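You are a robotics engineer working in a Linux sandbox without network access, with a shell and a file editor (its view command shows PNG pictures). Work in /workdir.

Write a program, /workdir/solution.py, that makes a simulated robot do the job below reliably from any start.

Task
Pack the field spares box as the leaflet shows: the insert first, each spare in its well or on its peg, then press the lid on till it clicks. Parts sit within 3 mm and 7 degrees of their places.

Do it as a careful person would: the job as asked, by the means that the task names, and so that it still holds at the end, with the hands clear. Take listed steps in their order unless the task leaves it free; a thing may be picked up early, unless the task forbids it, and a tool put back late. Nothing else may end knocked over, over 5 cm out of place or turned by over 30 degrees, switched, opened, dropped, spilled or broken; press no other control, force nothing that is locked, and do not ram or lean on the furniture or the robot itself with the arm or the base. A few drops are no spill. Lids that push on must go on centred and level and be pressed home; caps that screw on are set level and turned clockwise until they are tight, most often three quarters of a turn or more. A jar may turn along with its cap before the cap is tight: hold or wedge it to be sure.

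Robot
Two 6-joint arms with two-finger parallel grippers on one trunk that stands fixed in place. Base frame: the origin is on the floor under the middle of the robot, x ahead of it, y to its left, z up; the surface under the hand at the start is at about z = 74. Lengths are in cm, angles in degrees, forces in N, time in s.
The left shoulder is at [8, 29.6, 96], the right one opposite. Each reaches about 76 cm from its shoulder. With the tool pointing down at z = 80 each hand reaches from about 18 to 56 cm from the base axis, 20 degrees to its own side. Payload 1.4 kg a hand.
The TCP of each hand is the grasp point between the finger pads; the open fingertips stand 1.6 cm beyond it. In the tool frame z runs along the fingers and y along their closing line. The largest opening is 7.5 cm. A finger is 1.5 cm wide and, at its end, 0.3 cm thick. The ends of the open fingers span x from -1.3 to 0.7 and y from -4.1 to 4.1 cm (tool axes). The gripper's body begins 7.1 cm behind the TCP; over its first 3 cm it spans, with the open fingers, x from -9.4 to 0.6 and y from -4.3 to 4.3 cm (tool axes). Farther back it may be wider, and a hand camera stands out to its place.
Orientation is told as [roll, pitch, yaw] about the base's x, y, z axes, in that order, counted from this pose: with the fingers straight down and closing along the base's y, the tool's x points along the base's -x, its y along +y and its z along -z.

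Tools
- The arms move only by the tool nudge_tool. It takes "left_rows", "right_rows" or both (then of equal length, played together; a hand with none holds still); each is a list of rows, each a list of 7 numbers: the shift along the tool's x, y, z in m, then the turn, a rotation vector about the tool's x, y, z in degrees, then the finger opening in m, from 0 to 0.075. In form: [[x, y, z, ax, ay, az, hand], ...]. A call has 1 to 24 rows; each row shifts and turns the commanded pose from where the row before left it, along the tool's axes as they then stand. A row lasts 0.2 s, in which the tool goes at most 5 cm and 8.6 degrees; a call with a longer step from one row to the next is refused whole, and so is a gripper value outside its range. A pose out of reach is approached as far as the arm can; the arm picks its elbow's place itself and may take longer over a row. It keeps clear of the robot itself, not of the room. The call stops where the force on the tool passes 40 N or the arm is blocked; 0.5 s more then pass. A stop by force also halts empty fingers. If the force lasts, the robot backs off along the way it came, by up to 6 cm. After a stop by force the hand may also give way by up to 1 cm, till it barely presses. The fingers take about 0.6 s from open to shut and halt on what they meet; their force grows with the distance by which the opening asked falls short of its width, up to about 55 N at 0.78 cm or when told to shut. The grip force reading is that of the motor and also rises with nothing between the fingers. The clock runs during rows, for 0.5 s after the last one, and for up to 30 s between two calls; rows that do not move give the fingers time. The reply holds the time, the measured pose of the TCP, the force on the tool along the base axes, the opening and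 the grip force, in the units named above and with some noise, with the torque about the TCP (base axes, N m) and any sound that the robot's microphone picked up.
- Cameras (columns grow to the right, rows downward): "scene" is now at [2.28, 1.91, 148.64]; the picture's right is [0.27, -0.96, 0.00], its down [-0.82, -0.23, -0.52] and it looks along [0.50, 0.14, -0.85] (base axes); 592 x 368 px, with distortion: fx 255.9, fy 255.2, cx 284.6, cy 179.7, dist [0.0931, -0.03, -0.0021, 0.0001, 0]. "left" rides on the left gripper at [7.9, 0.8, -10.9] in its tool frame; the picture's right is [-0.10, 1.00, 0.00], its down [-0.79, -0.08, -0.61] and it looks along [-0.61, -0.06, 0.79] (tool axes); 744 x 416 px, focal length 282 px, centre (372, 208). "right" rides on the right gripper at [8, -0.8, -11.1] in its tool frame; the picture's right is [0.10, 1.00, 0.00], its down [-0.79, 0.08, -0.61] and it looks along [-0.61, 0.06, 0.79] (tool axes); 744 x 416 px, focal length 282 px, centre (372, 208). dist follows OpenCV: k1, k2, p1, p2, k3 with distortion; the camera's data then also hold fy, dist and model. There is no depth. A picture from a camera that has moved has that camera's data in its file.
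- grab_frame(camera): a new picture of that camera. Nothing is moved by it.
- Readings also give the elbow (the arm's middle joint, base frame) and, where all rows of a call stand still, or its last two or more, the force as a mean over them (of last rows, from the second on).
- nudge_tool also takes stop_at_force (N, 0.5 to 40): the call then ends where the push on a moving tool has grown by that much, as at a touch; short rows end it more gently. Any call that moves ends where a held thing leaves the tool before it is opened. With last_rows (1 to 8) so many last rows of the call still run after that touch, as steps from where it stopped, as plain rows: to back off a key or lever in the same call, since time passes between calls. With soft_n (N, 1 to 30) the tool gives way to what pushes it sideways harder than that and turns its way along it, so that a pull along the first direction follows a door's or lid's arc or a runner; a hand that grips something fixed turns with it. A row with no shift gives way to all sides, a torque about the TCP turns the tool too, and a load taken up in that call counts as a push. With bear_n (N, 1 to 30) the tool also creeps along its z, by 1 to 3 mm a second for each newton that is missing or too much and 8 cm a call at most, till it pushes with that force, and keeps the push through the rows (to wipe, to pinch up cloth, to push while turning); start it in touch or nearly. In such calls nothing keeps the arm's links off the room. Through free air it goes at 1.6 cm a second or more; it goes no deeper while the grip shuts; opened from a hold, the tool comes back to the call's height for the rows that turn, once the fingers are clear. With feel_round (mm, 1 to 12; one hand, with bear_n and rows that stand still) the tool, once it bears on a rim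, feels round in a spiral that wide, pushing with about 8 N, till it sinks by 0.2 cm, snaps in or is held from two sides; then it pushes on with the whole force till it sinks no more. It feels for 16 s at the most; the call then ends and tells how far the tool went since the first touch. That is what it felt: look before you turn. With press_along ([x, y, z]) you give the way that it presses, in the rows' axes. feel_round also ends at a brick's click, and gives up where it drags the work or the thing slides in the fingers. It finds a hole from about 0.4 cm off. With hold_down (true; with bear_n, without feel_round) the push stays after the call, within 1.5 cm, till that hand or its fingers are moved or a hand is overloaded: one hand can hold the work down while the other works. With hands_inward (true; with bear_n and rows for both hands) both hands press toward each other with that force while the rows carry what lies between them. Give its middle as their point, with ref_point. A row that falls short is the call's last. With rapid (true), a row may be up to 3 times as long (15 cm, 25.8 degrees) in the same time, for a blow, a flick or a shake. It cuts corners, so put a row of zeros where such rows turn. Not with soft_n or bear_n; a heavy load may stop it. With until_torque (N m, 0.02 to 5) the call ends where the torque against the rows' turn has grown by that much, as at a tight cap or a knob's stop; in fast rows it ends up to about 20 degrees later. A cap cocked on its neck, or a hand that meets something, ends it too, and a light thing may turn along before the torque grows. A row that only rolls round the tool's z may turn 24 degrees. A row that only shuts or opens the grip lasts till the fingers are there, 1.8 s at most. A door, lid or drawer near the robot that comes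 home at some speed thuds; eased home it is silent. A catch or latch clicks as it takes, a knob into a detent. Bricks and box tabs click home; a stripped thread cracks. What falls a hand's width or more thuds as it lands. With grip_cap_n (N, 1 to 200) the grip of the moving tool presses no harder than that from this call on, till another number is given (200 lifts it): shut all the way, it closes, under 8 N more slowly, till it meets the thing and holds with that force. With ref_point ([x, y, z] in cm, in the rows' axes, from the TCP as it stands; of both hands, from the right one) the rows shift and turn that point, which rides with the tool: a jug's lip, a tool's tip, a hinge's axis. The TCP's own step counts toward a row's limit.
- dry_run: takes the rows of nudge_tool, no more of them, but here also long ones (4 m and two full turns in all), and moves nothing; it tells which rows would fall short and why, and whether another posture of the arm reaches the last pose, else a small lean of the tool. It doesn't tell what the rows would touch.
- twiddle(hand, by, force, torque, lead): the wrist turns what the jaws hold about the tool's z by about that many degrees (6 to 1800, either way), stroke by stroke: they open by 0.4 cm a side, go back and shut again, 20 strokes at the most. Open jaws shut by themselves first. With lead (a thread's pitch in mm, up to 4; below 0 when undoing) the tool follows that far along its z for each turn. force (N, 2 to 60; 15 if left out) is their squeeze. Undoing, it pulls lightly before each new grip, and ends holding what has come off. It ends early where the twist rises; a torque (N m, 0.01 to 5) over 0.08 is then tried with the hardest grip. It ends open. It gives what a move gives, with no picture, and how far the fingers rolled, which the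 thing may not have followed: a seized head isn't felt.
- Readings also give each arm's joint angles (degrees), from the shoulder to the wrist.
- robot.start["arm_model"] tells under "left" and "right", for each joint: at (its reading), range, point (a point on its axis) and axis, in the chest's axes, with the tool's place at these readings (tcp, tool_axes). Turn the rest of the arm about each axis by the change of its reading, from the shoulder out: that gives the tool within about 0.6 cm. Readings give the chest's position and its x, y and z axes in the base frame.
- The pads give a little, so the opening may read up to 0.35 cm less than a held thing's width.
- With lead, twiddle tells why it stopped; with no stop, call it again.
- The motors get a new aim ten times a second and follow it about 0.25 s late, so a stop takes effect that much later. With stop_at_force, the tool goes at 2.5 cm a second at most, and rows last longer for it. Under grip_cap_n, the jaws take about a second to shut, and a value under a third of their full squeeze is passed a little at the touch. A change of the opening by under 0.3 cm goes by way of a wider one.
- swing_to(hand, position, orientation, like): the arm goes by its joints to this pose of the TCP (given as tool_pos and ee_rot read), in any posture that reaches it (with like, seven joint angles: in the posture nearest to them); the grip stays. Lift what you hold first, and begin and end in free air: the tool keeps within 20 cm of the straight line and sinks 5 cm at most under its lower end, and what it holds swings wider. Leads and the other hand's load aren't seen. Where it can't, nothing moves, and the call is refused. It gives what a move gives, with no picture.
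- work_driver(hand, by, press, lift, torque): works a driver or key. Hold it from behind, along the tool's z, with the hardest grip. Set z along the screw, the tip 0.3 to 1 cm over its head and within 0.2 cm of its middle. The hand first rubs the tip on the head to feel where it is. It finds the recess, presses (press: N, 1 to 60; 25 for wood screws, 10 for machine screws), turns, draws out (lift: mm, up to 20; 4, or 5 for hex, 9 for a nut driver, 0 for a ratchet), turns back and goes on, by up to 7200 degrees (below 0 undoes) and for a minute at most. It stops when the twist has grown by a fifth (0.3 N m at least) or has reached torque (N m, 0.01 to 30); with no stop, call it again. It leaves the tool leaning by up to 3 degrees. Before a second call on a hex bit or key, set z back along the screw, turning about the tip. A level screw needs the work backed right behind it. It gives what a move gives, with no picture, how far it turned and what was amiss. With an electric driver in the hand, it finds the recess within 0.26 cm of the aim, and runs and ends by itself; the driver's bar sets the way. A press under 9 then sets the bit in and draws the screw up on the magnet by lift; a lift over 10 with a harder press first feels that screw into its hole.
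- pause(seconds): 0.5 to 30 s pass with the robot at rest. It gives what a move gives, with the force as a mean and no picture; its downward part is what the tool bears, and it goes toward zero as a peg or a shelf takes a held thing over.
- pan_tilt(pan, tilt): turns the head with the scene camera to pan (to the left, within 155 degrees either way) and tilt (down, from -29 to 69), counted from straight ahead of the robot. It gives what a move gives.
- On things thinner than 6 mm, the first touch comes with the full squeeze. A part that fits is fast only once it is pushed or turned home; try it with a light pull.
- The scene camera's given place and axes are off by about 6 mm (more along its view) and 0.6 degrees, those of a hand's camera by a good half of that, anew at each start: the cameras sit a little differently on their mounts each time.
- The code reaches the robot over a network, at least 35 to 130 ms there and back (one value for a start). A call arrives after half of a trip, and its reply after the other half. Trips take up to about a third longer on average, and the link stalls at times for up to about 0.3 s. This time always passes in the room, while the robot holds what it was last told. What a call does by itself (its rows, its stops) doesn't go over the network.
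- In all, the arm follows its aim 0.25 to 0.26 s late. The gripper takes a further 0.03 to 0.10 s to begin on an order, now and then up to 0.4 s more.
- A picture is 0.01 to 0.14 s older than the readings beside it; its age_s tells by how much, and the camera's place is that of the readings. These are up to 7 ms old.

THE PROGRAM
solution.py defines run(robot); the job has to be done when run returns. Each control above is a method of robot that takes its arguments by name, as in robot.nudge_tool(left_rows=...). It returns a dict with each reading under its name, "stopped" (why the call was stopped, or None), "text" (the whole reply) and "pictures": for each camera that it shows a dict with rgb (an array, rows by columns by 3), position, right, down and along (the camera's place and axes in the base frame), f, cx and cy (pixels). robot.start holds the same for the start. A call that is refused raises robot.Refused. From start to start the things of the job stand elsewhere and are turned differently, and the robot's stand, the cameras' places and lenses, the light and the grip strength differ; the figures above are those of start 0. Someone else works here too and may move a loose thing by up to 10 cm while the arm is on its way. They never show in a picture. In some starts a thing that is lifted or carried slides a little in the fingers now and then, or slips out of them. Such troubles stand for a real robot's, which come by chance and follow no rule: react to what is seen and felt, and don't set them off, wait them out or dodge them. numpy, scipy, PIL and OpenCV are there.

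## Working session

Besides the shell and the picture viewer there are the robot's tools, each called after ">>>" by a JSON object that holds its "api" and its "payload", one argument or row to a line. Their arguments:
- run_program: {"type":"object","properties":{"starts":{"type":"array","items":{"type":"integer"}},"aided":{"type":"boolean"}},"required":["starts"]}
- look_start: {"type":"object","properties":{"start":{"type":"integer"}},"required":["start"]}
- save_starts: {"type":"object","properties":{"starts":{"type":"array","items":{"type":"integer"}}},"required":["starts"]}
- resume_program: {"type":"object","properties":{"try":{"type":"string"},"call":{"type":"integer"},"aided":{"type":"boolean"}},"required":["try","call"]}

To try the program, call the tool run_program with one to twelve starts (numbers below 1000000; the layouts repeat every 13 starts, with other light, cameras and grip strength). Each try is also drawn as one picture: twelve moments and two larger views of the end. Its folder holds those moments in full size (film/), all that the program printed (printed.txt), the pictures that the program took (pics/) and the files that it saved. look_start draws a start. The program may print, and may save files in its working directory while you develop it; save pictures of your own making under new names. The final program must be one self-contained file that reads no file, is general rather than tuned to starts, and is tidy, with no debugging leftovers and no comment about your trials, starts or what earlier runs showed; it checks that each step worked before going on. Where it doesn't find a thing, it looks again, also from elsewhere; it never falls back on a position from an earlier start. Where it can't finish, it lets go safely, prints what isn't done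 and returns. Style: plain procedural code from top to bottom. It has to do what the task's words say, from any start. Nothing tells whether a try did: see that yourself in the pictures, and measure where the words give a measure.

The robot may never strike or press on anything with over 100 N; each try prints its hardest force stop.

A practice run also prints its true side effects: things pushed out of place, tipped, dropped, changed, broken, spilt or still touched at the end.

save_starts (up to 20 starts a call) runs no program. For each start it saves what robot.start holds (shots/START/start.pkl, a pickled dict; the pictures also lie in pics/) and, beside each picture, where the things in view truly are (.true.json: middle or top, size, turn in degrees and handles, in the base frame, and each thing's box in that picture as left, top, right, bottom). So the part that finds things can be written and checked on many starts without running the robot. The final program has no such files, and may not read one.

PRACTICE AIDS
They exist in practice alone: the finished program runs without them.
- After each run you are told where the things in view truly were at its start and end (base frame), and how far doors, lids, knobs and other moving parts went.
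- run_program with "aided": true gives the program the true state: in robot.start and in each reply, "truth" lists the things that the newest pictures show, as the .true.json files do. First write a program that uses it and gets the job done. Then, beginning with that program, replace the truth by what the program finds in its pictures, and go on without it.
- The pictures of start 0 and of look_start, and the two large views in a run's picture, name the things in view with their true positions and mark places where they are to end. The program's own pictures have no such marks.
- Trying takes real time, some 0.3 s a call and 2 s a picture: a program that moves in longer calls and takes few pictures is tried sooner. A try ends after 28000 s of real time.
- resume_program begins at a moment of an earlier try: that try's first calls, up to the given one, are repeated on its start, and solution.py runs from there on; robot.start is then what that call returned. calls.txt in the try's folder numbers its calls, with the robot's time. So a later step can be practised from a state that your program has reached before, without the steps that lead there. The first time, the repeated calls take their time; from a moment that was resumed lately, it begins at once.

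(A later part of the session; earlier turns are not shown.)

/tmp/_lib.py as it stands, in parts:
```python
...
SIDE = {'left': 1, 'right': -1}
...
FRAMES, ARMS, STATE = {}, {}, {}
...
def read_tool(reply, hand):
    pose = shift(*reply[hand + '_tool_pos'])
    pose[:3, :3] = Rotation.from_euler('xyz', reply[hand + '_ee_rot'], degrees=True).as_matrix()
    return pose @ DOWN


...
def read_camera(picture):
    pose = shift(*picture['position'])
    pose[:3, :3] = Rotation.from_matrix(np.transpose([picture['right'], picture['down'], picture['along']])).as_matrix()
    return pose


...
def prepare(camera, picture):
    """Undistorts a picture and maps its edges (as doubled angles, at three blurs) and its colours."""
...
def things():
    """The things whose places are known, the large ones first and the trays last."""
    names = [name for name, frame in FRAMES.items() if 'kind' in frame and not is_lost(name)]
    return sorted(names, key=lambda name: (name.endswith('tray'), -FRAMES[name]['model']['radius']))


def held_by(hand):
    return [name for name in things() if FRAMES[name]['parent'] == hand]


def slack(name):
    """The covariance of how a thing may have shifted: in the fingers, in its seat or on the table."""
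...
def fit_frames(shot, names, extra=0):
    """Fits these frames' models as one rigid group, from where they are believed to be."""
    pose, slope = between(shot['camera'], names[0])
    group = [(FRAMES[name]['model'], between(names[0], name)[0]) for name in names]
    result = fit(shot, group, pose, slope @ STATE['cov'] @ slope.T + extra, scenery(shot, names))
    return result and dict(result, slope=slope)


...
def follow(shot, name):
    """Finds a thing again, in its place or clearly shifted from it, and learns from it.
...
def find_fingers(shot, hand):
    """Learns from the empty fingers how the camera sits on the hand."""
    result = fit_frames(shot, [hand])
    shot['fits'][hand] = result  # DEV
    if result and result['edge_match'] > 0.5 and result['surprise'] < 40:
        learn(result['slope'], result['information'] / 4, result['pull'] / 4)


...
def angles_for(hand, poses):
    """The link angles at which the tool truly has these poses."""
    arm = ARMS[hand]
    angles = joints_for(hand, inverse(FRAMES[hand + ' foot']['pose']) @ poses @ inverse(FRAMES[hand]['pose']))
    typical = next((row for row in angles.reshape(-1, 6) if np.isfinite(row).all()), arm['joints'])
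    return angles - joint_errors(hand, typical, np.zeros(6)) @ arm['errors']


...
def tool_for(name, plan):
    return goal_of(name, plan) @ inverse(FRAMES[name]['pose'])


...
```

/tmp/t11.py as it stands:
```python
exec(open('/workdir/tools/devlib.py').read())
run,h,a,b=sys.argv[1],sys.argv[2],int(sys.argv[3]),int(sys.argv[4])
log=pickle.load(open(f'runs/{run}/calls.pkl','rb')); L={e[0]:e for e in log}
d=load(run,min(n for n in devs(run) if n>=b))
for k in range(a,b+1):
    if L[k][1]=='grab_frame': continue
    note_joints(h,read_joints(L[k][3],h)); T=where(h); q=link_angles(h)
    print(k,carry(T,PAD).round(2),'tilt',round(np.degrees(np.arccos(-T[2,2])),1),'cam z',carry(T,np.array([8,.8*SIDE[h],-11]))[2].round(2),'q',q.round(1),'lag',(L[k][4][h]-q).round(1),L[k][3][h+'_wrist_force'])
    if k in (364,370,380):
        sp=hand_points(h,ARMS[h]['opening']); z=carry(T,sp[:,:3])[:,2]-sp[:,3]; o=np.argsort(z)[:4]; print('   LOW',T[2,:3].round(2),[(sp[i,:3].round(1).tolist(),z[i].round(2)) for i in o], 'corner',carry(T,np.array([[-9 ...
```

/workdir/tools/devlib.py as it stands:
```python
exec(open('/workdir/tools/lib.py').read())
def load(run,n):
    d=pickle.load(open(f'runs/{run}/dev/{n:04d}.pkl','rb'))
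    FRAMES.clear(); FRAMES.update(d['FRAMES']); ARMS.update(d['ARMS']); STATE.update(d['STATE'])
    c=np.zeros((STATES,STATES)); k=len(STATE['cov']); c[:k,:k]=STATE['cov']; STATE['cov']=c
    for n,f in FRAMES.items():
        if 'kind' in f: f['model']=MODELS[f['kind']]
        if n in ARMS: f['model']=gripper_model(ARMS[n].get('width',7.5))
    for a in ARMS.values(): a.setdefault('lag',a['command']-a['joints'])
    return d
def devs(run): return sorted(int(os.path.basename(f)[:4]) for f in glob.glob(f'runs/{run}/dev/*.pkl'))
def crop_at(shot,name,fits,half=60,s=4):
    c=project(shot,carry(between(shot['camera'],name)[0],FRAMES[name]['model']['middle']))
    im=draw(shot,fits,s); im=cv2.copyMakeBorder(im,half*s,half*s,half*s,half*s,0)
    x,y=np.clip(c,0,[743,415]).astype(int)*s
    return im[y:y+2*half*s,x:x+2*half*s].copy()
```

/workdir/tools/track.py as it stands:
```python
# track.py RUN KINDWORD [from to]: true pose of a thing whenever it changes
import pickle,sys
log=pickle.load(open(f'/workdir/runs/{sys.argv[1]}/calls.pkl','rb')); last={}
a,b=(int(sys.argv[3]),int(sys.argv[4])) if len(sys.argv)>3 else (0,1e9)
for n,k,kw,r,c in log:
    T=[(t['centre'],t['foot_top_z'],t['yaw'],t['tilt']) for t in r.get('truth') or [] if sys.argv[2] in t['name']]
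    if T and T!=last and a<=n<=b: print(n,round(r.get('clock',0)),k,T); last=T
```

```bash
cd /workdir; export OMP_NUM_THREADS=1 OPENBLAS_NUM_THREADS=1; cat tools/ov.py | head -30; cat > /tmp/t16.py <<'E'
exec(open('/workdir/tools/devlib.py').read())
ims=[]
for a in sys.argv[1:]:
    run,n,name=a.split(','); d=load(run,int(n)); shot=prepare(d['camera'],d['picture']); shot['fits']={}
    if d['camera'] in ARMS and not held_by(d['camera']): find_fingers(shot,d['camera'])
    for t in things():
        if t==name: break
        follow(shot,t)
    r=fit_frames(shot,[name]); s=fit_frames(shot,[name],slack(name))
    for f in (r,s): print(a,f and {k:round(float(f[k]),2) for k in('edge_match','colour_match','share','distinct','surprise')},f and f['pose'][2,3].round(1),f and (f['step']*[10,10,10,57,57,57]).round(1))
    ims+=[crop_at(shot,name,{name:f} if f else {},40,4) for f in (r,s)]
cv2.imwrite('view/a.png',np.hstack(ims)[...,::-1])
E
python3 /tmp/t16.py "027_start18,603,nut 1" "027_start19,368,reel"
```

```text
# ov.py run,n ... : overlays in a 2-column sheet
exec(open('/workdir/tools/devlib.py').read())
ims=[]; S=float(os.environ.get('S',1.25))
for a in sys.argv[1:]:
    run,n=a.split(','); d=load(run,int(n)); shot=digest(d['camera'],d['picture'])
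    im=draw(shot,{k:f for k,f in shot['fits'].items() if not k.endswith('tray')},2)
    im=cv2.resize(im,(int(744*S),int(416*S)),interpolation=cv2.INTER_AREA); cv2.putText(im,a,(5,18),0,.55,(0,255,255),1); ims.append(im)
    print(a,' '.join(f"{k}:{shot['status'].get(k,'-')[0]} e{f['edge_match']:.2f} c{f['colour_match']:.1f} s{f['surprise']:.0f} d{f['distinct']} sh{f['share']:.2f};" for k,f in shot['fits'].items() if f and not k.endswith('tray')))
if len(ims)%2: ims.append(ims[0]*0)
cv2.imwrite('view/a.png',np.vstack([np.hstack(ims[i:i+2]) for i in range(0,len(ims),2)]))
027_start18,603,nut 1 {'edge_match': 0.37, 'colour_match': 0.0, 'share': 0.43, 'distinct': 9.0, 'surprise': 1.43} 34.3 [ 0.3  0.  -0.4 -0.1  0.2 -0. ]
027_start18,603,nut 1 {'edge_match': 0.88, 'colour_match': 0.0, 'share': 0.53, 'distinct': 7.0, 'surprise': 3.35} 34.3 [ 0.1 -0.1 -0.2 -7.7 10.1  0.9]
027_start19,368,reel {'edge_match': 0.29, 'colour_match': 0.82, 'share': 0.6, 'distinct': 52.0, 'surprise': 2.76} 21.9 [ 0.3 -0.   0.2 -0.   0.   0.3]
027_start19,368,reel {'edge_match': 0.89, 'colour_match': 0.85, 'share': 0.62, 'distinct': 56.0, 'surprise': 12.03} 21.5 [ 3.1  0.5  3.7 -0.6 -0.3  9.6]
```

View /workdir/view/a.png

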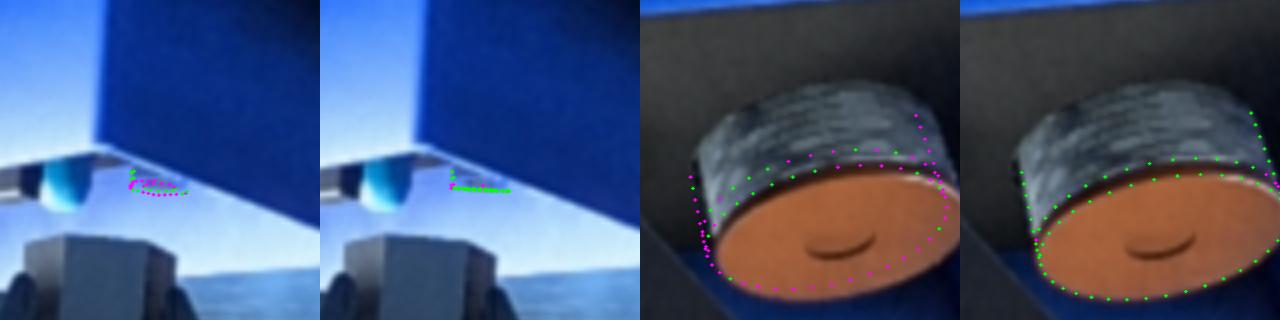

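```bash
cd /workdir; export OMP_NUM_THREADS=1 OPENBLAS_NUM_THREADS=1; python3 tools/track.py 027_start19 reel 325 445 | cut -c1-150 | head -20; awk '/^\[35[0-9] /{f=1} /^\[443 /{f=0} f' runs/027_start19/printed.txt | grep -v -E "inched|CHECK|creep" | cut -c1-190
```

```text
325 377 nudge_tool [([65.7, 19.8, 76.2], [74.7, 77.8], -76.0, 0)]
385 438 nudge_tool [([65.6, 19.8, 76.2], [74.7, 77.8], -76.0, 0)]
386 438 nudge_tool [([65.7, 19.8, 76.2], [74.7, 77.8], -76.0, 0)]
398 448 nudge_tool [([65.6, 19.8, 76.2], [74.7, 77.8], -76.0, 0)]
435 479 nudge_tool [([65.7, 19.8, 76.2], [74.7, 77.8], -76.0, 0)]
436 480 nudge_tool [([65.6, 19.8, 76.2], [74.7, 77.8], -76.0, 0)]
439 483 nudge_tool [([65.7, 19.8, 76.2], [74.7, 77.8], -76.0, 0)]
[351 407s] look left box:99/6 ins:89/2 ree:99/7 pot:99/0 oil:78/0 fil:89/2 pri:89/0 spr:99/1 nut:99/0
[363 418s] look left box:99/8 ins:89/5 ree:99/2 pot:99/4 fil:89/1 fil:89/1 pri:99/1 spr?!:99/27 nut:99/1
[368 422s] look left box:68/14 ins:48/8 ree:99/12 pot:98/1 fil:79/15 fil:89/7 spr:46/2
[395 445s] look left box:99/6 ree:99/5 pot:87/24 fil:89/1 fil:89/1 spr:89/10
[395 445s] lined miss 4.91 [-5.08 -0.84 -0.63  0.23  1.99 -0.87] lag [-0.37 -0.67  0.52  0.5  -0.36 -0.27] 
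[407 455s] look left box:99/3 ree:99/3 pot:98/10 fil:89/2 fil:89/0 spr:99/2
[407 455s] lined miss 1.03 [ 0.65  0.46  3.98  0.09  0.35 -0.62] lag [ 0.24  0.19 -0.96  0.4  -0.32 -0.21] 
[430 474s] look left box:99/1 ree:89/5 pot:98/6 fil:89/4 fil:89/1 spr:99/1
[430 474s] lined miss 0.29 [ 1.67 -0.32  4.86  0.01 -0.01 -0.7 ] lag [ 0.27 -0.4  -0.72 -0.23 -0.28 -0.16] 
[435 479s] dipped miss 2.70 [ 1.04 -0.66 -3.89  0.11  0.44 -0.68] lag [ 0.2   1.32 -0.21  0.03 -0.35 -0.19] F [-6.9, -0.2, -0.1] 
[437 480s] look left box:99/1 ree:99/1 pot:97/1 fil:89/8 fil:79/3
[437 480s] pushed  [-0.12 -0.31 -5.3   0.1   0.71 -0.54] lag [-0.07  0.86  0.4  -1.3   0.51 -0.09] F [3.6, 0.3, 4.8] true [58.8, 25.8] z74.7 yaw75.0 tilt1 | est [59.09 24.38 74.71] yaw-12.4 
[437 480s] release 2.0000000000000004
```

```bash
cd /workdir; export OMP_NUM_THREADS=1 OPENBLAS_NUM_THREADS=1; cat > /tmp/t17.py <<'E'
exec(open('/workdir/tools/devlib.py').read())
for run in sys.argv[1:]:
    LL=pickle.load(open(f'runs/{run}/calls.pkl','rb')); L={e[0]:e for e in LL}; rows={'left':[],'right':[]}
    for n in devs(run):
        if L[n][2]['camera'] not in SIDE: continue
        d=pickle.load(open(f'runs/{run}/dev/{n:04d}.pkl','rb')); h=d['camera']
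        p=max(k for k in L if k<n and L[k][1]!='grab_frame')
        rows[h].append((n,read_tool(L[p][3],h),read_camera(d['picture']),d['picture'].get('age_s')))
    for h,R in rows.items():
        if len(R)<5: continue
        # camera = bias + tool @ mount : solve for the mount and a base-frame bias
        A=np.vstack([np.c_[T[:3,:3],np.eye(3)] for _,T,_,_ in R]); b=np.concatenate([C[:3,3]-T[:3,3] for _,T,C,_ in R]); w=np.ones(len(b))
        for _ in range(8):
            x=np.linalg.lstsq(A*w[:,None],b*w,rcond=None)[0]; e=np.linalg.norm((b-A@x).reshape(-1,3),axis=1); w=np.repeat(1/(1+(e/.04)**2)**.5,3)
        print(run,h,len(R),'bias mm',(x[3:]*10).round(1),'resid mm pct50/90',np.percentile(e*10,[50,90]).round(2),'outliers',[(r[0],round(v*10,1)) for r,v in zip(R,e) if v>.07])
E
python3 /tmp/t17.py 027_start15 027_start16 027_start18 027_start19 026_start24; python3 /tmp/t11.py 027_start19 left 362 372
```

```text
027_start15 left 147 bias mm [-0.2 -0.1 -0.4] resid mm pct50/90 [0.38 0.75] outliers [(46, np.float64(0.9)), (169, np.float64(0.9)), (195, np.float64(0.8)), (298, np.float64(0.8)), (350, np.float64(0.9)), (355, np.float64(0.7)), (380, np.float64(0.7)), (389, np.float64(0.7)), (418, np.float64(0.9)), (435, np.float64(0.9)), (442, np.float64(0.8)), (470, np.float64(0.9)), (486, np.float64(0.8)), (557, np.float64(0.7)), (659, np.float64(0.8)), (772, np.float64(1.1)), (780, np.float64(0.9)), (875, np.float64(0.8)), (896, np.float64(0.8)), (956, np.float64(0.7)), (994, np.float64(0.7)), (999, np.float64(0.7)), (1178, np.float64(0.7)), (1250, np.float64(0.7))]
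027_start15 right 20 bias mm [-1.   0.1  0.4] resid mm pct50/90 [0.42 0.79] outliers [(278, np.float64(0.8)), (650, np.float64(0.9)), (738, np.float64(0.8))]
027_start16 left 104 bias mm [ 0.2 -0.2 -0.2] resid mm pct50/90 [0.34 0.82] outliers [(94, np.float64(0.8)), (111, np.float64(1.5)), (163, np.float64(0.9)), (171, np.float64(0.7)), (229, np.float64(0.9)), (243, np.float64(0.9)), (294, np.float64(0.7)), (302, np.float64(0.8)), (313, np.float64(0.8)), (320, np.float64(0.8)), (355, np.float64(0.8)), (426, np.float64(1.0)), (431, np.float64(0.7)), (433, np.float64(0.8)), (467, np.float64(0.9)), (544, np.float64(0.8)), (647, np.float64(0.8)), (651, np.float64(0.7)), (658, np.float64(0.7)), (702, np.float64(0.8))]
027_start16 right 40 bias mm [ 0.2 -1.2  1.1] resid mm pct50/90 [0.37 0.7 ] outliers [(474, np.float64(0.8)), (712, np.float64(0.7)), (721, np.float64(1.1)), (817, np.float64(0.9))]
027_start18 left 176 bias mm [-0.1 -0.3 -0.3] resid mm pct50/90 [0.35 0.93] outliers [(35, np.float64(1.0)), (40, np.float64(0.7)), (68, np.float64(1.1)), (88, np.float64(1.0)), (135, np.float64(1.7)), (150, np.float64(1.5)), (198, np.float64(0.9)), (253, np.float64(0.8)), (268, np.float64(1.3)), (308, np.float64(1.3)), (368, np.float64(0.9)), (400, np.float64(0.9)), (417, np.float64(1.4)), (461, np.float64(0.8)), (476, np.float64(0.9)), (481, np.float64(0.8)), (483, np.float64(0.9)), (508, np.float64(1.1)), (634, np.float64(1.0)), (641, np.float64(1.0)), (649, np.float64(0.9)), (674, np.float64(1.0)), (694, np.float64(0.9)), (739, np.float64(0.8)), (744, np.float64(1.0)), (777, np.float64(1.3)), (782, np.float64(0.8)), (785, np.float64(0.8)), (1145, np.float64(0.7)), (1164, np.float64(1.0)), (1196, np.float64(1.0)), (1225, np.float64(0.8)), (1288, np.float64(1.4)), (1306, np.float64(0.8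))]
027_start18 right 32 bias mm [-0.9 -0.6  0.5] resid mm pct50/90 [0.38 0.97] outliers [(213, np.float64(0.8)), (318, np.float64(1.2)), (515, np.float64(1.3)), (517, np.float64(0.8)), (583, np.float64(1.0)), (600, np.float64(0.8)), (626, np.float64(1.0))]
027_start19 left 136 bias mm [ 0.3  0.1 -0.3] resid mm pct50/90 [0.34 0.92] outliers [(45, np.float64(1.0)), (88, np.float64(0.8)), (94, np.float64(1.2)), (182, np.float64(0.8)), (208, np.float64(0.9)), (283, np.float64(0.8)), (339, np.float64(0.7)), (344, np.float64(1.7)), (348, np.float64(0.8)), (363, np.float64(2.0)), (368, np.float64(3.9)), (395, np.float64(0.9)), (430, np.float64(0.8)), (460, np.float64(0.8)), (533, np.float64(1.4)), (543, np.float64(0.8)), (591, np.float64(0.8)), (597, np.float64(1.4)), (610, np.float64(0.7)), (657, np.float64(1.2)), (686, np.float64(1.1)), (791, np.float64(1.6)), (793, np.float64(1.3)), (807, np.float64(1.2)), (844, np.float64(0.9)), (850, np.float64(0.9)), (926, np.float64(0.7))]
026_start24 left 131 bias mm [ 0.3  0.  -0.4] resid mm pct50/90 [0.42 0.99] outliers [(39, np.float64(0.8)), (55, np.float64(0.9)), (93, np.float64(0.8)), (98, np.float64(0.8)), (100, np.float64(0.8)), (109, np.float64(0.9)), (147, np.float64(1.1)), (211, np.float64(0.7)), (227, np.float64(1.3)), (234, np.float64(0.8)), (263, np.float64(1.0)), (280, np.float64(1.1)), (289, np.float64(0.7)), (331, np.float64(0.7)), (634, np.float64(1.4)), (636, np.float64(1.0)), (650, np.float64(1.1)), (655, np.float64(0.8)), (657, np.float64(1.1)), (706, np.float64(1.0)), (711, np.float64(0.8)), (713, np.float64(1.1)), (751, np.float64(1.1)), (839, np.float64(0.9)), (842, np.float64(0.9)), (878, np.float64(0.7)), (969, np.float64(1.2)), (1050, np.float64(1.2)), (1124, np.float64(1.1)), (1135, np.float64(0.7)), (1141,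 np.float64(0.9)), (1173, np.float64(1.0)), (1263, np.float64(0.7)), (1290, np.float64(0.8)), (1302, np.float64(0.9)), (1346, np.float64(0.9)), (1354, np.float64(0.8)), (1369, np.float64(0.8)), (1374, np.float64(0.9)), (1401, np.float64(0.8)), (1406, np.float64(1.2)), (1427, np.float64(0.9))]
026_start24 right 63 bias mm [ 0.7 -0.7  0.4] resid mm pct50/90 [0.36 1.08] outliers [(155, np.float64(1.1)), (176, np.float64(1.2)), (202, np.float64(0.9)), (342, np.float64(0.8)), (349, np.float64(1.0)), (575, np.float64(1.1)), (591, np.float64(1.0)), (625, np.float64(1.6)), (820, np.float64(1.3)), (982, np.float64(0.9)), (986, np.float64(1.1)), (1013, np.float64(1.2)), (1181, np.float64(0.9)), (1217, np.float64(0.7)), (1219, np.float64(0.7)), (1224, np.float64(0.8)), (1247, np.float64(1.2))]
362 [58.06 24.11 81.09] tilt 17.3 cam z 90.47 q [  3.2  71.7  25.7  81.4  71.7 -80.4] lag [-0.2 -1.2 -0.6 -0.5 -0.4  0.1] [4.9, 0.4, -0.7]
364 [59.91 23.92 80.23] tilt 17.5 cam z 89.62 q [  3.3  71.8  27.4  75.9  71.7 -81.9] lag [ 0.2  1.8  1.  -1.8 -0.6 -0.9] [-2.3, -0.5, 1.1]
   LOW [-0.3   0.03 -0.95] [([0.7, -0.2, 1.6], np.float64(79.8)), ([0.7, 0.0, 1.6], np.float64(79.81)), ([0.7, -0.0, 1.6], np.float64(79.81)), ([0.7, 0.2, 1.6], np.float64(79.82))] corner [91.21 90.97]
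365 [59.5  23.93 78.91] tilt 17.4 cam z 88.29 q [  3.3  73.   27.9  75.6  71.6 -82. ] lag [ 0.3  1.5 -1.2  0.  -0.3 -0.3] [1.3, 0.4, 0.5]
366 [59.43 23.72 78.79] tilt 17.4 cam z 88.17 q [  3.5  72.8  28.7  75.1  71.6 -81.9] lag [ 0.3  2.3 -1.6  0.6 -0.3 -0.3] [-3.0, -0.2, 1.2]
367 [59.51 23.79 78.39] tilt 17.3 cam z 87.78 q [  3.5  73.3  28.5  74.8  71.7 -82. ] lag [-0.   1.9 -0.8  0.9 -0.4 -0.3] [-5.6, 0.1, 0.6]
369 [60.38 23.99 78.17] tilt 17.5 cam z 87.55 q [  3.2  76.3  23.1  76.   71.7 -82. ] lag [-0.6  1.6  0.1  1.7 -0.4 -0.3] [-4.5, 0.9, 6.3]
370 [59.59 24.09 77.76] tilt 17.3 cam z 87.13 q [  3.1  76.9  22.7  77.7  71.6 -82. ] lag [-0.6 -2.4  2.9 -1.3 -0.3 -0.3] [0.2, 0.0, -0.4]
   LOW [-0.3  -0.01 -0.95] [([0.7, 0.2, 1.6], np.float64(77.33)), ([0.7, 0.0, 1.6], np.float64(77.33)), ([0.7, -0.0, 1.6], np.float64(77.33)), ([0.7, -0.2, 1.6], np.float64(77.33))] corner [88.56 88.65]
371 [59.39 24.13 77.49] tilt 17.3 cam z 86.88 q [  3.1  76.9  23.3  77.6  71.7 -82. ] lag [-0.7 -2.4  2.2 -1.5 -0.4 -0.2] [1.2, 0.1, -0.3]
372 [59.39 24.31 77.51] tilt 17.3 cam z 86.89 q [  2.9  76.9  23.3  77.7  71.7 -82. ] lag [-0.5 -2.9  2.6 -2.  -0.4 -0.3] [0.7, -0.8, -0.3]
```

```bash
cd /workdir; export OMP_NUM_THREADS=1 OPENBLAS_NUM_THREADS=1; awk '/^\[334 /{f=1} /^\[352 /{f=0} f' runs/027_start19/printed.txt | grep -v -E "inched|CHECK|creep|look" | cut -c1-190; python3 - <<'E'
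exec(open('/workdir/tools/devlib.py').read())
for n in (339,348,351,363,430):
    d=load('027_start19',n); p=STATE['plan']; T=p['target']@p['pick']
    print(n,'planned',angles_for('left',T), 'tool',T[:3,3],T[:3,2], 'errors',ARMS['left']['errors'][:6], 'foot',FRAMES['left foot']['pose'][:3,3])
    if FRAMES['primer']['parent']=='left':
        T=tool_for('primer',p); print('   now',angles_for('left',T),T[:3,3],T[:3,2])
E
```

```text
[334 385s] rests [ 0.24 -0.34  0.11  0.57  0.45  1.51] true [65.7, 19.8] z74.7 yaw-76.0 tilt0 | est [65.49 18.36 74.71] yaw37.5 tilt0.8
[334 385s] ===== primer left 16 0 cost 6.8 open 4.3 [50.33  9.7  74.03] -> insert [58.74 24.46 75.25]
[344 396s] grasp [ 0.11  0.61 -0.1  -0.05 -0.4  -0.34] true [50.4, 11.0] z74.0 yaw97.0 tilt0 | est [50.33  9.72 74.03] yaw7.3 tilt0.1
[345 399s] gripped 2.08 2.15 21.5
[348 402s] lifted [-0.45  0.76 -4.03  1.22  0.49  1.27] true [50.3, 11.2] z83.2 yaw97.0 tilt0 | est [50.24  9.85 83.15] yaw8.9 tilt0.7
[395 445s] lined miss 4.91 [-5.08 -0.84 -0.63  0.23  1.99 -0.87] lag [-0.37 -0.67  0.52  0.5  -0.36 -0.27] 
[407 455s] lined miss 1.03 [ 0.65  0.46  3.98  0.09  0.35 -0.62] lag [ 0.24  0.19 -0.96  0.4  -0.32 -0.21] 
[430 474s] lined miss 0.29 [ 1.67 -0.32  4.86  0.01 -0.01 -0.7 ] lag [ 0.27 -0.4  -0.72 -0.23 -0.28 -0.16] 
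[435 479s] dipped miss 2.70 [ 1.04 -0.66 -3.89  0.11  0.44 -0.68] lag [ 0.2   1.32 -0.21  0.03 -0.35 -0.19] F [-6.9, -0.2, -0.1] 
[437 480s] pushed  [-0.12 -0.31 -5.3   0.1   0.71 -0.54] lag [-0.07  0.86  0.4  -1.3   0.51 -0.09] F [3.6, 0.3, 4.8] true [58.8, 25.8] z74.7 yaw75.0 tilt1 | est [59.09 24.38 74.71] yaw-12.4 
[437 480s] release 2.0000000000000004
[443 487s] rests [ 0.   -0.   -5.5  -0.    0.    2.71] true [58.8, 25.8] z74.7 yaw75.0 tilt0 | est [59.05 24.42 74.69] yaw-11.8 tilt0.2
[443 487s] ===== filter 1 left 36 0 cost 9.3 open 3.7 [60.1  31.15 74.02] -> insert [66.65 24.28 74.7 ]
[456 502s] grasp [ 0.51 -0.28 -0.61 -0.38  0.07 -0.5 ] true [59.7, 32.5] z74.0 yaw-84.0 tilt0 | est [60.01 31.15 73.98] yaw11.9 tilt0.1
[457 504s] gripped 1.38 1.5 21.9
[460 508s] lifted [-2.67  1.23 -4.42 -0.41  2.63 -1.15] true [59.8, 32.7] z82.9 yaw-84.0 tilt0 | est [60.02 31.23 82.88] yaw11.4 tilt2.3
[480 528s] lined miss 1.09 [ 3.34 -0.47  7.02  0.27 -0.27 -0.28] lag [-0.22 -0.63 -0.47  0.25  0.41 -0.29] 
[491 536s] lined miss 0.86 [ 2.67  0.4   6.34  0.32 -0.25 -0.21] lag [-0.2  -0.55 -0.85  0.28  0.43 -0.25] 
[500 543s] lined miss 1.02 [ 3.3   0.18  7.34  0.35 -0.41 -0.22] lag [-0.25 -0.56 -0.65  0.24  0.36 -0.28] 
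[510 551s] lined miss 0.56 [ 2.53  0.2   6.69  0.41 -0.38 -0.24] lag [ 0.4  -0.52 -0.23  0.27  0.32 -0.27] 
[514 554s] dipped miss 1.11 [-1.15  1.21 -4.3   0.58  0.64 -0.14] lag [ 0.46  1.61 -0.38  0.38  0.32 -0.27] F [-3.0, 0.9, 0.7] 
[517 556s] pushed  [ 1.13  0.24 -0.09  0.59  0.07 -0.37] lag [ 0.06  2.34  0.02 -1.02  0.53 -0.01] F [-2.0, 0.3, 2.1] true [66.4, 25.8] z74.7 yaw-21.0 tilt1 | est [66.67 24.46 74.72] yaw72.4
[517 556s] release 1.6
[528 567s] rests [ 0.1  -0.21  0.15  1.08  0.86 -2.05] true [66.4, 25.8] z74.7 yaw-21.0 tilt0 | est [66.59 24.28 74.75] yaw73.7 tilt1.4
[528 567s] ===== filter 2 left 24 0 cost 6.9 open 3.7 [41.75 22.19 74.  ] -> insert [63.17 24.24 74.72]
[539 581s] grasp [-0.3   0.46 -0.23 -0.07 -0.33  0.01] true [41.7, 23.3] z74.0 yaw16.0 tilt0 | est [41.76 22.22 74.  ] yaw16.2 tilt0.1
[540 584s] gripped 1.38 1.5 22.5
[543 587s] lifted [ 0.38 -0.38 -0.16 -0.08 -0.03 -0.15] true [42.2, 23.2] z84.0 yaw16.0 tilt1 | est [42.45 22.07 84.02] yaw16.1 tilt1.6
[568 611s] lined miss 0.26 [ 1.23  0.17  3.52 -0.02  0.03  0.55] lag [ 0.41  0.32 -0.32  0.21 -0.31  0.32] 
[573 616s] dipped miss 0.09 [-2.05  0.16 -5.61  0.11  0.94  0.49] lag [ 0.37  1.75 -0.46  0.36 -0.37  0.32] F [-5.3, 0.7, -0.9] 
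[577 618s] pushed  [ 0.95  0.03  0.14 -0.07  0.58  0.24] lag [-0.05  2.53  0.11 -1.13  0.51 -0.01] F [-0.6, 0.4, 1.9] true [62.9, 25.7] z74.7 yaw31.0 tilt0 | est [63.16 24.29 74.72] yaw32.2 
[577 618s] release 1.0
[591 631s] rests [ 0.3  -0.04  0.35  0.27  0.96  1.03] true [62.9, 25.7] z74.7 yaw31.0 tilt0 | est [63.12 24.28 74.75] yaw32.4 tilt0.9
[591 631s] ===== nut 1 left 16 0 cost 4.1 open 4.0 [42.2  10.82 73.99] -> insert [54.49 24.06 75.9 ]
[606 649s] grasp [-0.85 -0.35 -0.06  0.35 -0.18  0.13] true [42.3, 11.9] z74.0 yaw81.0 tilt0 | est [42.2  10.82 73.99] yaw20.8 tilt0.0
[607 651s] gripped 1.6 1.8 22.3
[610 654s] lifted [-0.39  0.71 -0.22  0.32 -0.1   0.08] true [42.3, 12.0] z83.2 yaw81.0 tilt1 | est [42.22 10.86 83.27] yaw20.8 tilt0.8
[627 670s] lined miss 0.12 [ 1.77 -0.1   4.84  0.25  0.08  0.41] lag [ 0.33 -0.74 -0.39 -0.32  0.44  0.34] 
[634 676s] dipped miss 0.60 [-1.6   0.49 -5.11  0.31  1.13  0.34] lag [ 0.39  1.93 -0.5  -0.08  0.5   0.43] F [-2.0, -0.3, 1.2] 
[639 680s] pushed  [ 0.22 -0.24  0.43  0.35  0.53  0.36] lag [-0.08  2.77  0.41 -0.96  0.39 -0.2 ] F [-3.1, 0.5, 5.0] true [54.3, 25.4] z75.9 yaw137.0 tilt1 | est [54.41 24.19 75.95] yaw76.8
[639 680s] release 0.7
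[651 692s] rests [-0.15 -0.39  0.53 -0.03 -0.14  1.87] true [54.3, 25.4] z75.9 yaw137.0 tilt0 | est [54.41 24.14 75.96] yaw78.1 tilt0.2
[651 692s] ===== nut 2 left 0 0 cost 7.2 open 2.8 [44.94 17.47 73.99] -> insert [50.58 24.09 75.9 ]
Setback with the nut 2: it is not where it was
[673 730s] FOUND nut 2 1.31 true [39.7, 25.7] z74.0 yaw-33.0 tilt0 | est [39.83 24.66 73.99] yaw26.3 tilt0.0
[673 730s] ===== nut 2 left 8 0 cost 3.2 open 4.0 [39.83 24.66 73.99] -> insert [50.57 24.1  75.9 ]
[682 742s] grasp [-0.11 -0.07  0.69 -0.16 -0.36 -0.14] true [39.7, 25.7] z74.0 yaw-33.0 tilt0 | est [39.78 24.8  74.02] yaw26.6 tilt0.0
[683 744s] gripped 1.6 1.8 22.9
[686 748s] lifted [-0.01 -0.19  0.31  0.08  0.19  0.2 ] true [40.2, 25.7] z83.6 yaw-32.0 tilt1 | est [40.39 24.64 83.61] yaw27.0 tilt1.1
[698 760s] lined miss 0.26 [ 1.13 -0.23  3.2  -0.26  0.01  0.3 ] lag [-0.48  0.38 -0.67  0.15 -0.39  0.19] 
[704 766s] dipped miss 0.90 [-1.29  0.65 -4.58 -0.16  0.87  0.37] lag [-0.4   1.9  -0.69  0.34 -0.4   0.2 ] F [-3.0, 0.2, 0.7] 
[710 770s] pushed  [ 0.64  0.05  0.25 -0.23  0.58  0.3 ] lag [-0.09  2.93  0.65 -1.02  0.49 -0.35] F [-0.8, -1.0, 6.9] true [50.5, 25.3] z75.9 yaw3.0 tilt1 | est [50.64 24.18 75.91] yaw61.7 
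[710 770s] release 0.7
[722 781s] rests [ 0.25 -0.41  0.59  0.08  0.25  0.94] true [50.5, 25.3] z75.9 yaw3.0 tilt0 | est [50.61 24.11 75.95] yaw62.1 tilt0.2
[722 781s] ===== sprocket left 0 0 cost 4.8 open 5.5 [38.84 -0.18 73.99] -> insert [55.9  17.41 75.9 ]
[732 795s] grasp [ 0.09  0.28  0.56  0.14 -0.02 -0.1 ] true [39.1, 0.9] z74.0 yaw-163.0 tilt0 | est [38.84 -0.18 73.99] yaw-9.4 tilt0.0
[733 798s] gripped 3.2 3.3 21.2
[736 801s] lifted [-0.04 -0.95  1.42 -0.1  -0.49 -0.06] true [39.0, 0.8] z82.3 yaw-163.0 tilt0 | est [38.72 -0.22 82.33] yaw-9.5 tilt0.4
[753 822s] lined miss 2.37 [-1.71  0.12  1.7  -0.05  0.7   0.33] lag [-0.45  0.14 -0.76  0.1  -0.51  0.3 ] 
[760 828s] lined miss 0.33 [ 1.19 -0.07  4.04 -0.2   0.14  0.37] lag [-0.36  0.15  0.04  0.07 -0.38  0.31] 
[767 834s] dipped miss 1.66 [-2.21  0.14 -9.53  0.06  1.4   0.38] lag [-0.44  1.31  0.33  0.23 -0.5   0.21] F [-3.8, -0.4, -0.1] 
[770 836s] pushed  [-0.47  0.28 -0.36 -0.12  1.01  0.56] lag [-0.06  2.03  0.23 -0.76  0.29 -0.23] F [-0.3, -0.5, 3.6] true [55.7, 18.7] z75.9 yaw28.0 tilt1 | est [55.79 17.47 75.85] yaw-178
[770 836s] release 0.7000000000000002
[781 847s] rests [ 0.11  0.03  0.02 -0.08  0.48  0.99] true [55.7, 18.7] z75.9 yaw27.0 tilt0 | est [55.66 17.41 75.89] yaw-178.4 tilt0.6
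[784 853s] CONTENTS box z74.0 t0, insert z74.4 t0, reel 1.2mm z0.3 t0, filter 1.5mm z0.3 t0, filter 1.3mm z0.3 t0, oil 0.4mm z0.3 t0, pot 1.1mm z0.3 t0, primer 0.3mm z0.3 t0, sprocket 0.2mm 
[784 853s] ===== lid left 47 90 cost 9.8 open 7.5 [64.43 50.26 74.38] -> None [ 28. -10.  74.]
[803 875s] grasp [ 0.66  0.48  0.25 -0.31  0.02 -0.05] true [63.9, 51.6] z74.4 yaw-91.0 tilt0 | est [64.33 50.23 74.34] yaw87.5 tilt0.2
[804 876s] gripped 5.92 6.0 60.0
[807 880s] lifted [-0.14 -1.98  1.36 -0.11  0.17  0.27] true [63.6, 51.4] z82.3 yaw-91.0 tilt0 | est [64.18 49.98 82.24] yaw88.0 tilt0.5
[822 899s] release 1.5
[832 909s] rests [ 5.45 -3.55 -0.02  0.04 -0.04  0.04] true [28.5, -9.7] z74.0 yaw136.0 tilt0 | est [ 28.13 -10.64  74.  ] yaw-45.0 tilt0.1
[836 916s] CONTENTS box z74.0 t0, insert z74.4 t0, reel 1.2mm z0.3 t0, filter 1.5mm z0.3 t0, filter 1.3mm z0.3 t0, oil 0.4mm z0.3 t0, pot 1.1mm z0.3 t0, primer 0.3mm z0.3 t0, sprocket 0.2mm 
[836 916s] ===== lid left 16 0 cost 4.9 open 3.6 [ 28.13 -10.64  74.  ] -> box [58.44 20.93 79.19]
[846 930s] grasp [-0.26 -0.24  0.87  0.02 -0.1  -0.17] true [28.5, -9.7] z74.0 yaw136.0 tilt0 | est [ 28.11 -10.64  73.98] yaw-44.9 tilt0.1
[847 931s] gripped 1.34 1.35 60.1
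[850 934s] lifted [ 0.19  0.    1.44  0.18 -0.   -0.06] true [28.4, -9.5] z82.8 yaw136.0 tilt0 | est [ 28.11 -10.53  82.89] yaw-44.9 tilt0.3
[878 964s] lined miss 0.98 [ 2.9   0.05  6.65  0.   -0.29 -0.01] lag [-0.23 -0.05 -0.31  0.04  0.42 -0.25] 
[881 966s] lined miss 0.27 [ 1.55 -0.44  5.56  0.13 -0.08 -0.06] lag [ 0.29  0.01 -0.31  0.11  0.31 -0.28] 
[890 973s] dipped miss 1.27 [-0.42  0.82 -4.36  0.28  0.75 -0.05] lag [ 0.39  2.6  -0.64  0.56  0.31 -0.18] F [-5.2, 1.2, 2.8] 
[890 973s] release 2.0
[902 983s] rests [-0.02 -0.04  1.09 -0.02  0.05 -0.02] true [58.3, 22.2] z79.3 yaw-178.0 tilt0 | est [58.42 20.9  79.3 ] yaw0.7 tilt0.2
[917 997s] press 6 [0.8, -0.8, 5.9] [-0.31  0.14 -0.42] [ 0.14  1.93  1.17  1.92  0.17 -0.05]
[918 998s] press 9 [1.8, -0.9, 6.9] [-0.34  0.16 -0.45] [ 0.02  3.09  1.62  3.12  0.24 -0.09]
[919 999s] press 12 [0.6, 0.0, 9.2] [-0.37  0.15 -0.48] [-0.03  4.12  2.37  4.04  0.35 -0.16]
[920 1000s] press 15 [0.8, -0.3, 12.1] [-0.43  0.29 -0.51] [ 0.15  5.3   2.89  5.02  0.47 -0.2 ]
[921 1002s] press 18 [-0.1, 0.2, 15.6] [-0.53  0.25 -0.57] [-0.08  6.31  3.64  5.84  0.51 -0.21]
[922 1002s] TEXT None ['heard: snap']
[922 1003s] press 21 [0.1, -0.3, 17.2] [-0.55  0.39 -0.7 ] [ 0.13  7.43  3.98  7.18  0.6  -0.16]
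[923 1004s] press 24 [0.6, 0.0, 19.5] [-0.72  0.25 -0.85] [-0.17  8.51  4.65  7.86  0.74 -0.31]
The lid has clicked home.
339 planned [  3.21  69.27  40.82  66.49  73.03 -80.67] tool [58.74 24.73 77.79] [ 0.   -0.28 -0.96] errors [ 0.85  0.19  0.06  2.26  1.52 -4.05] foot [ 2.79 -1.89 -0.33]
348 planned [  3.25  69.22  40.97  66.43  73.08 -80.64] tool [58.74 24.73 77.79] [ 0.   -0.28 -0.96] errors [ 0.82  0.16  0.03  2.27  1.5  -4.07] foot [ 2.79 -1.88 -0.34]
   now [  3.23  70.01  38.55  67.55  72.35 -80.9 ] [59.16 24.51 78.17] [ 0.01 -0.29 -0.96]
351 planned [  3.24  69.26  40.85  66.49  73.05 -80.67] tool [58.74 24.73 77.79] [ 0.   -0.28 -0.96] errors [ 0.84  0.13  0.01  2.28  1.51 -4.05] foot [ 2.79 -1.87 -0.35]
   now [  2.87  69.52  39.52  67.31  71.79 -81.29] [58.98 24.68 78.15] [ 0.01 -0.3  -0.95]
363 planned [  3.24  69.23  40.92  66.42  73.01 -80.69] tool [58.74 24.73 77.79] [ 0.   -0.28 -0.96] errors [ 0.86  0.17 -0.05  2.36  1.53 -4.01] foot [ 2.81 -1.86 -0.37]
   now [  2.87  69.84  38.94  67.67  71.72 -81.36] [59.   24.66 78.14] [ 0.01 -0.3  -0.95]
430 planned [  3.22  69.21  40.94  66.4   72.95 -80.73] tool [58.74 24.73 77.79] [ 0.   -0.28 -0.96] errors [ 0.87  0.13 -0.04  2.34  1.57 -3.96] foot [ 2.79 -1.87 -0.35]
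   now [  2.86  70.52  37.52  68.5   71.59 -81.55] [59.1  24.63 78.16] [ 0.   -0.3  -0.95]
```

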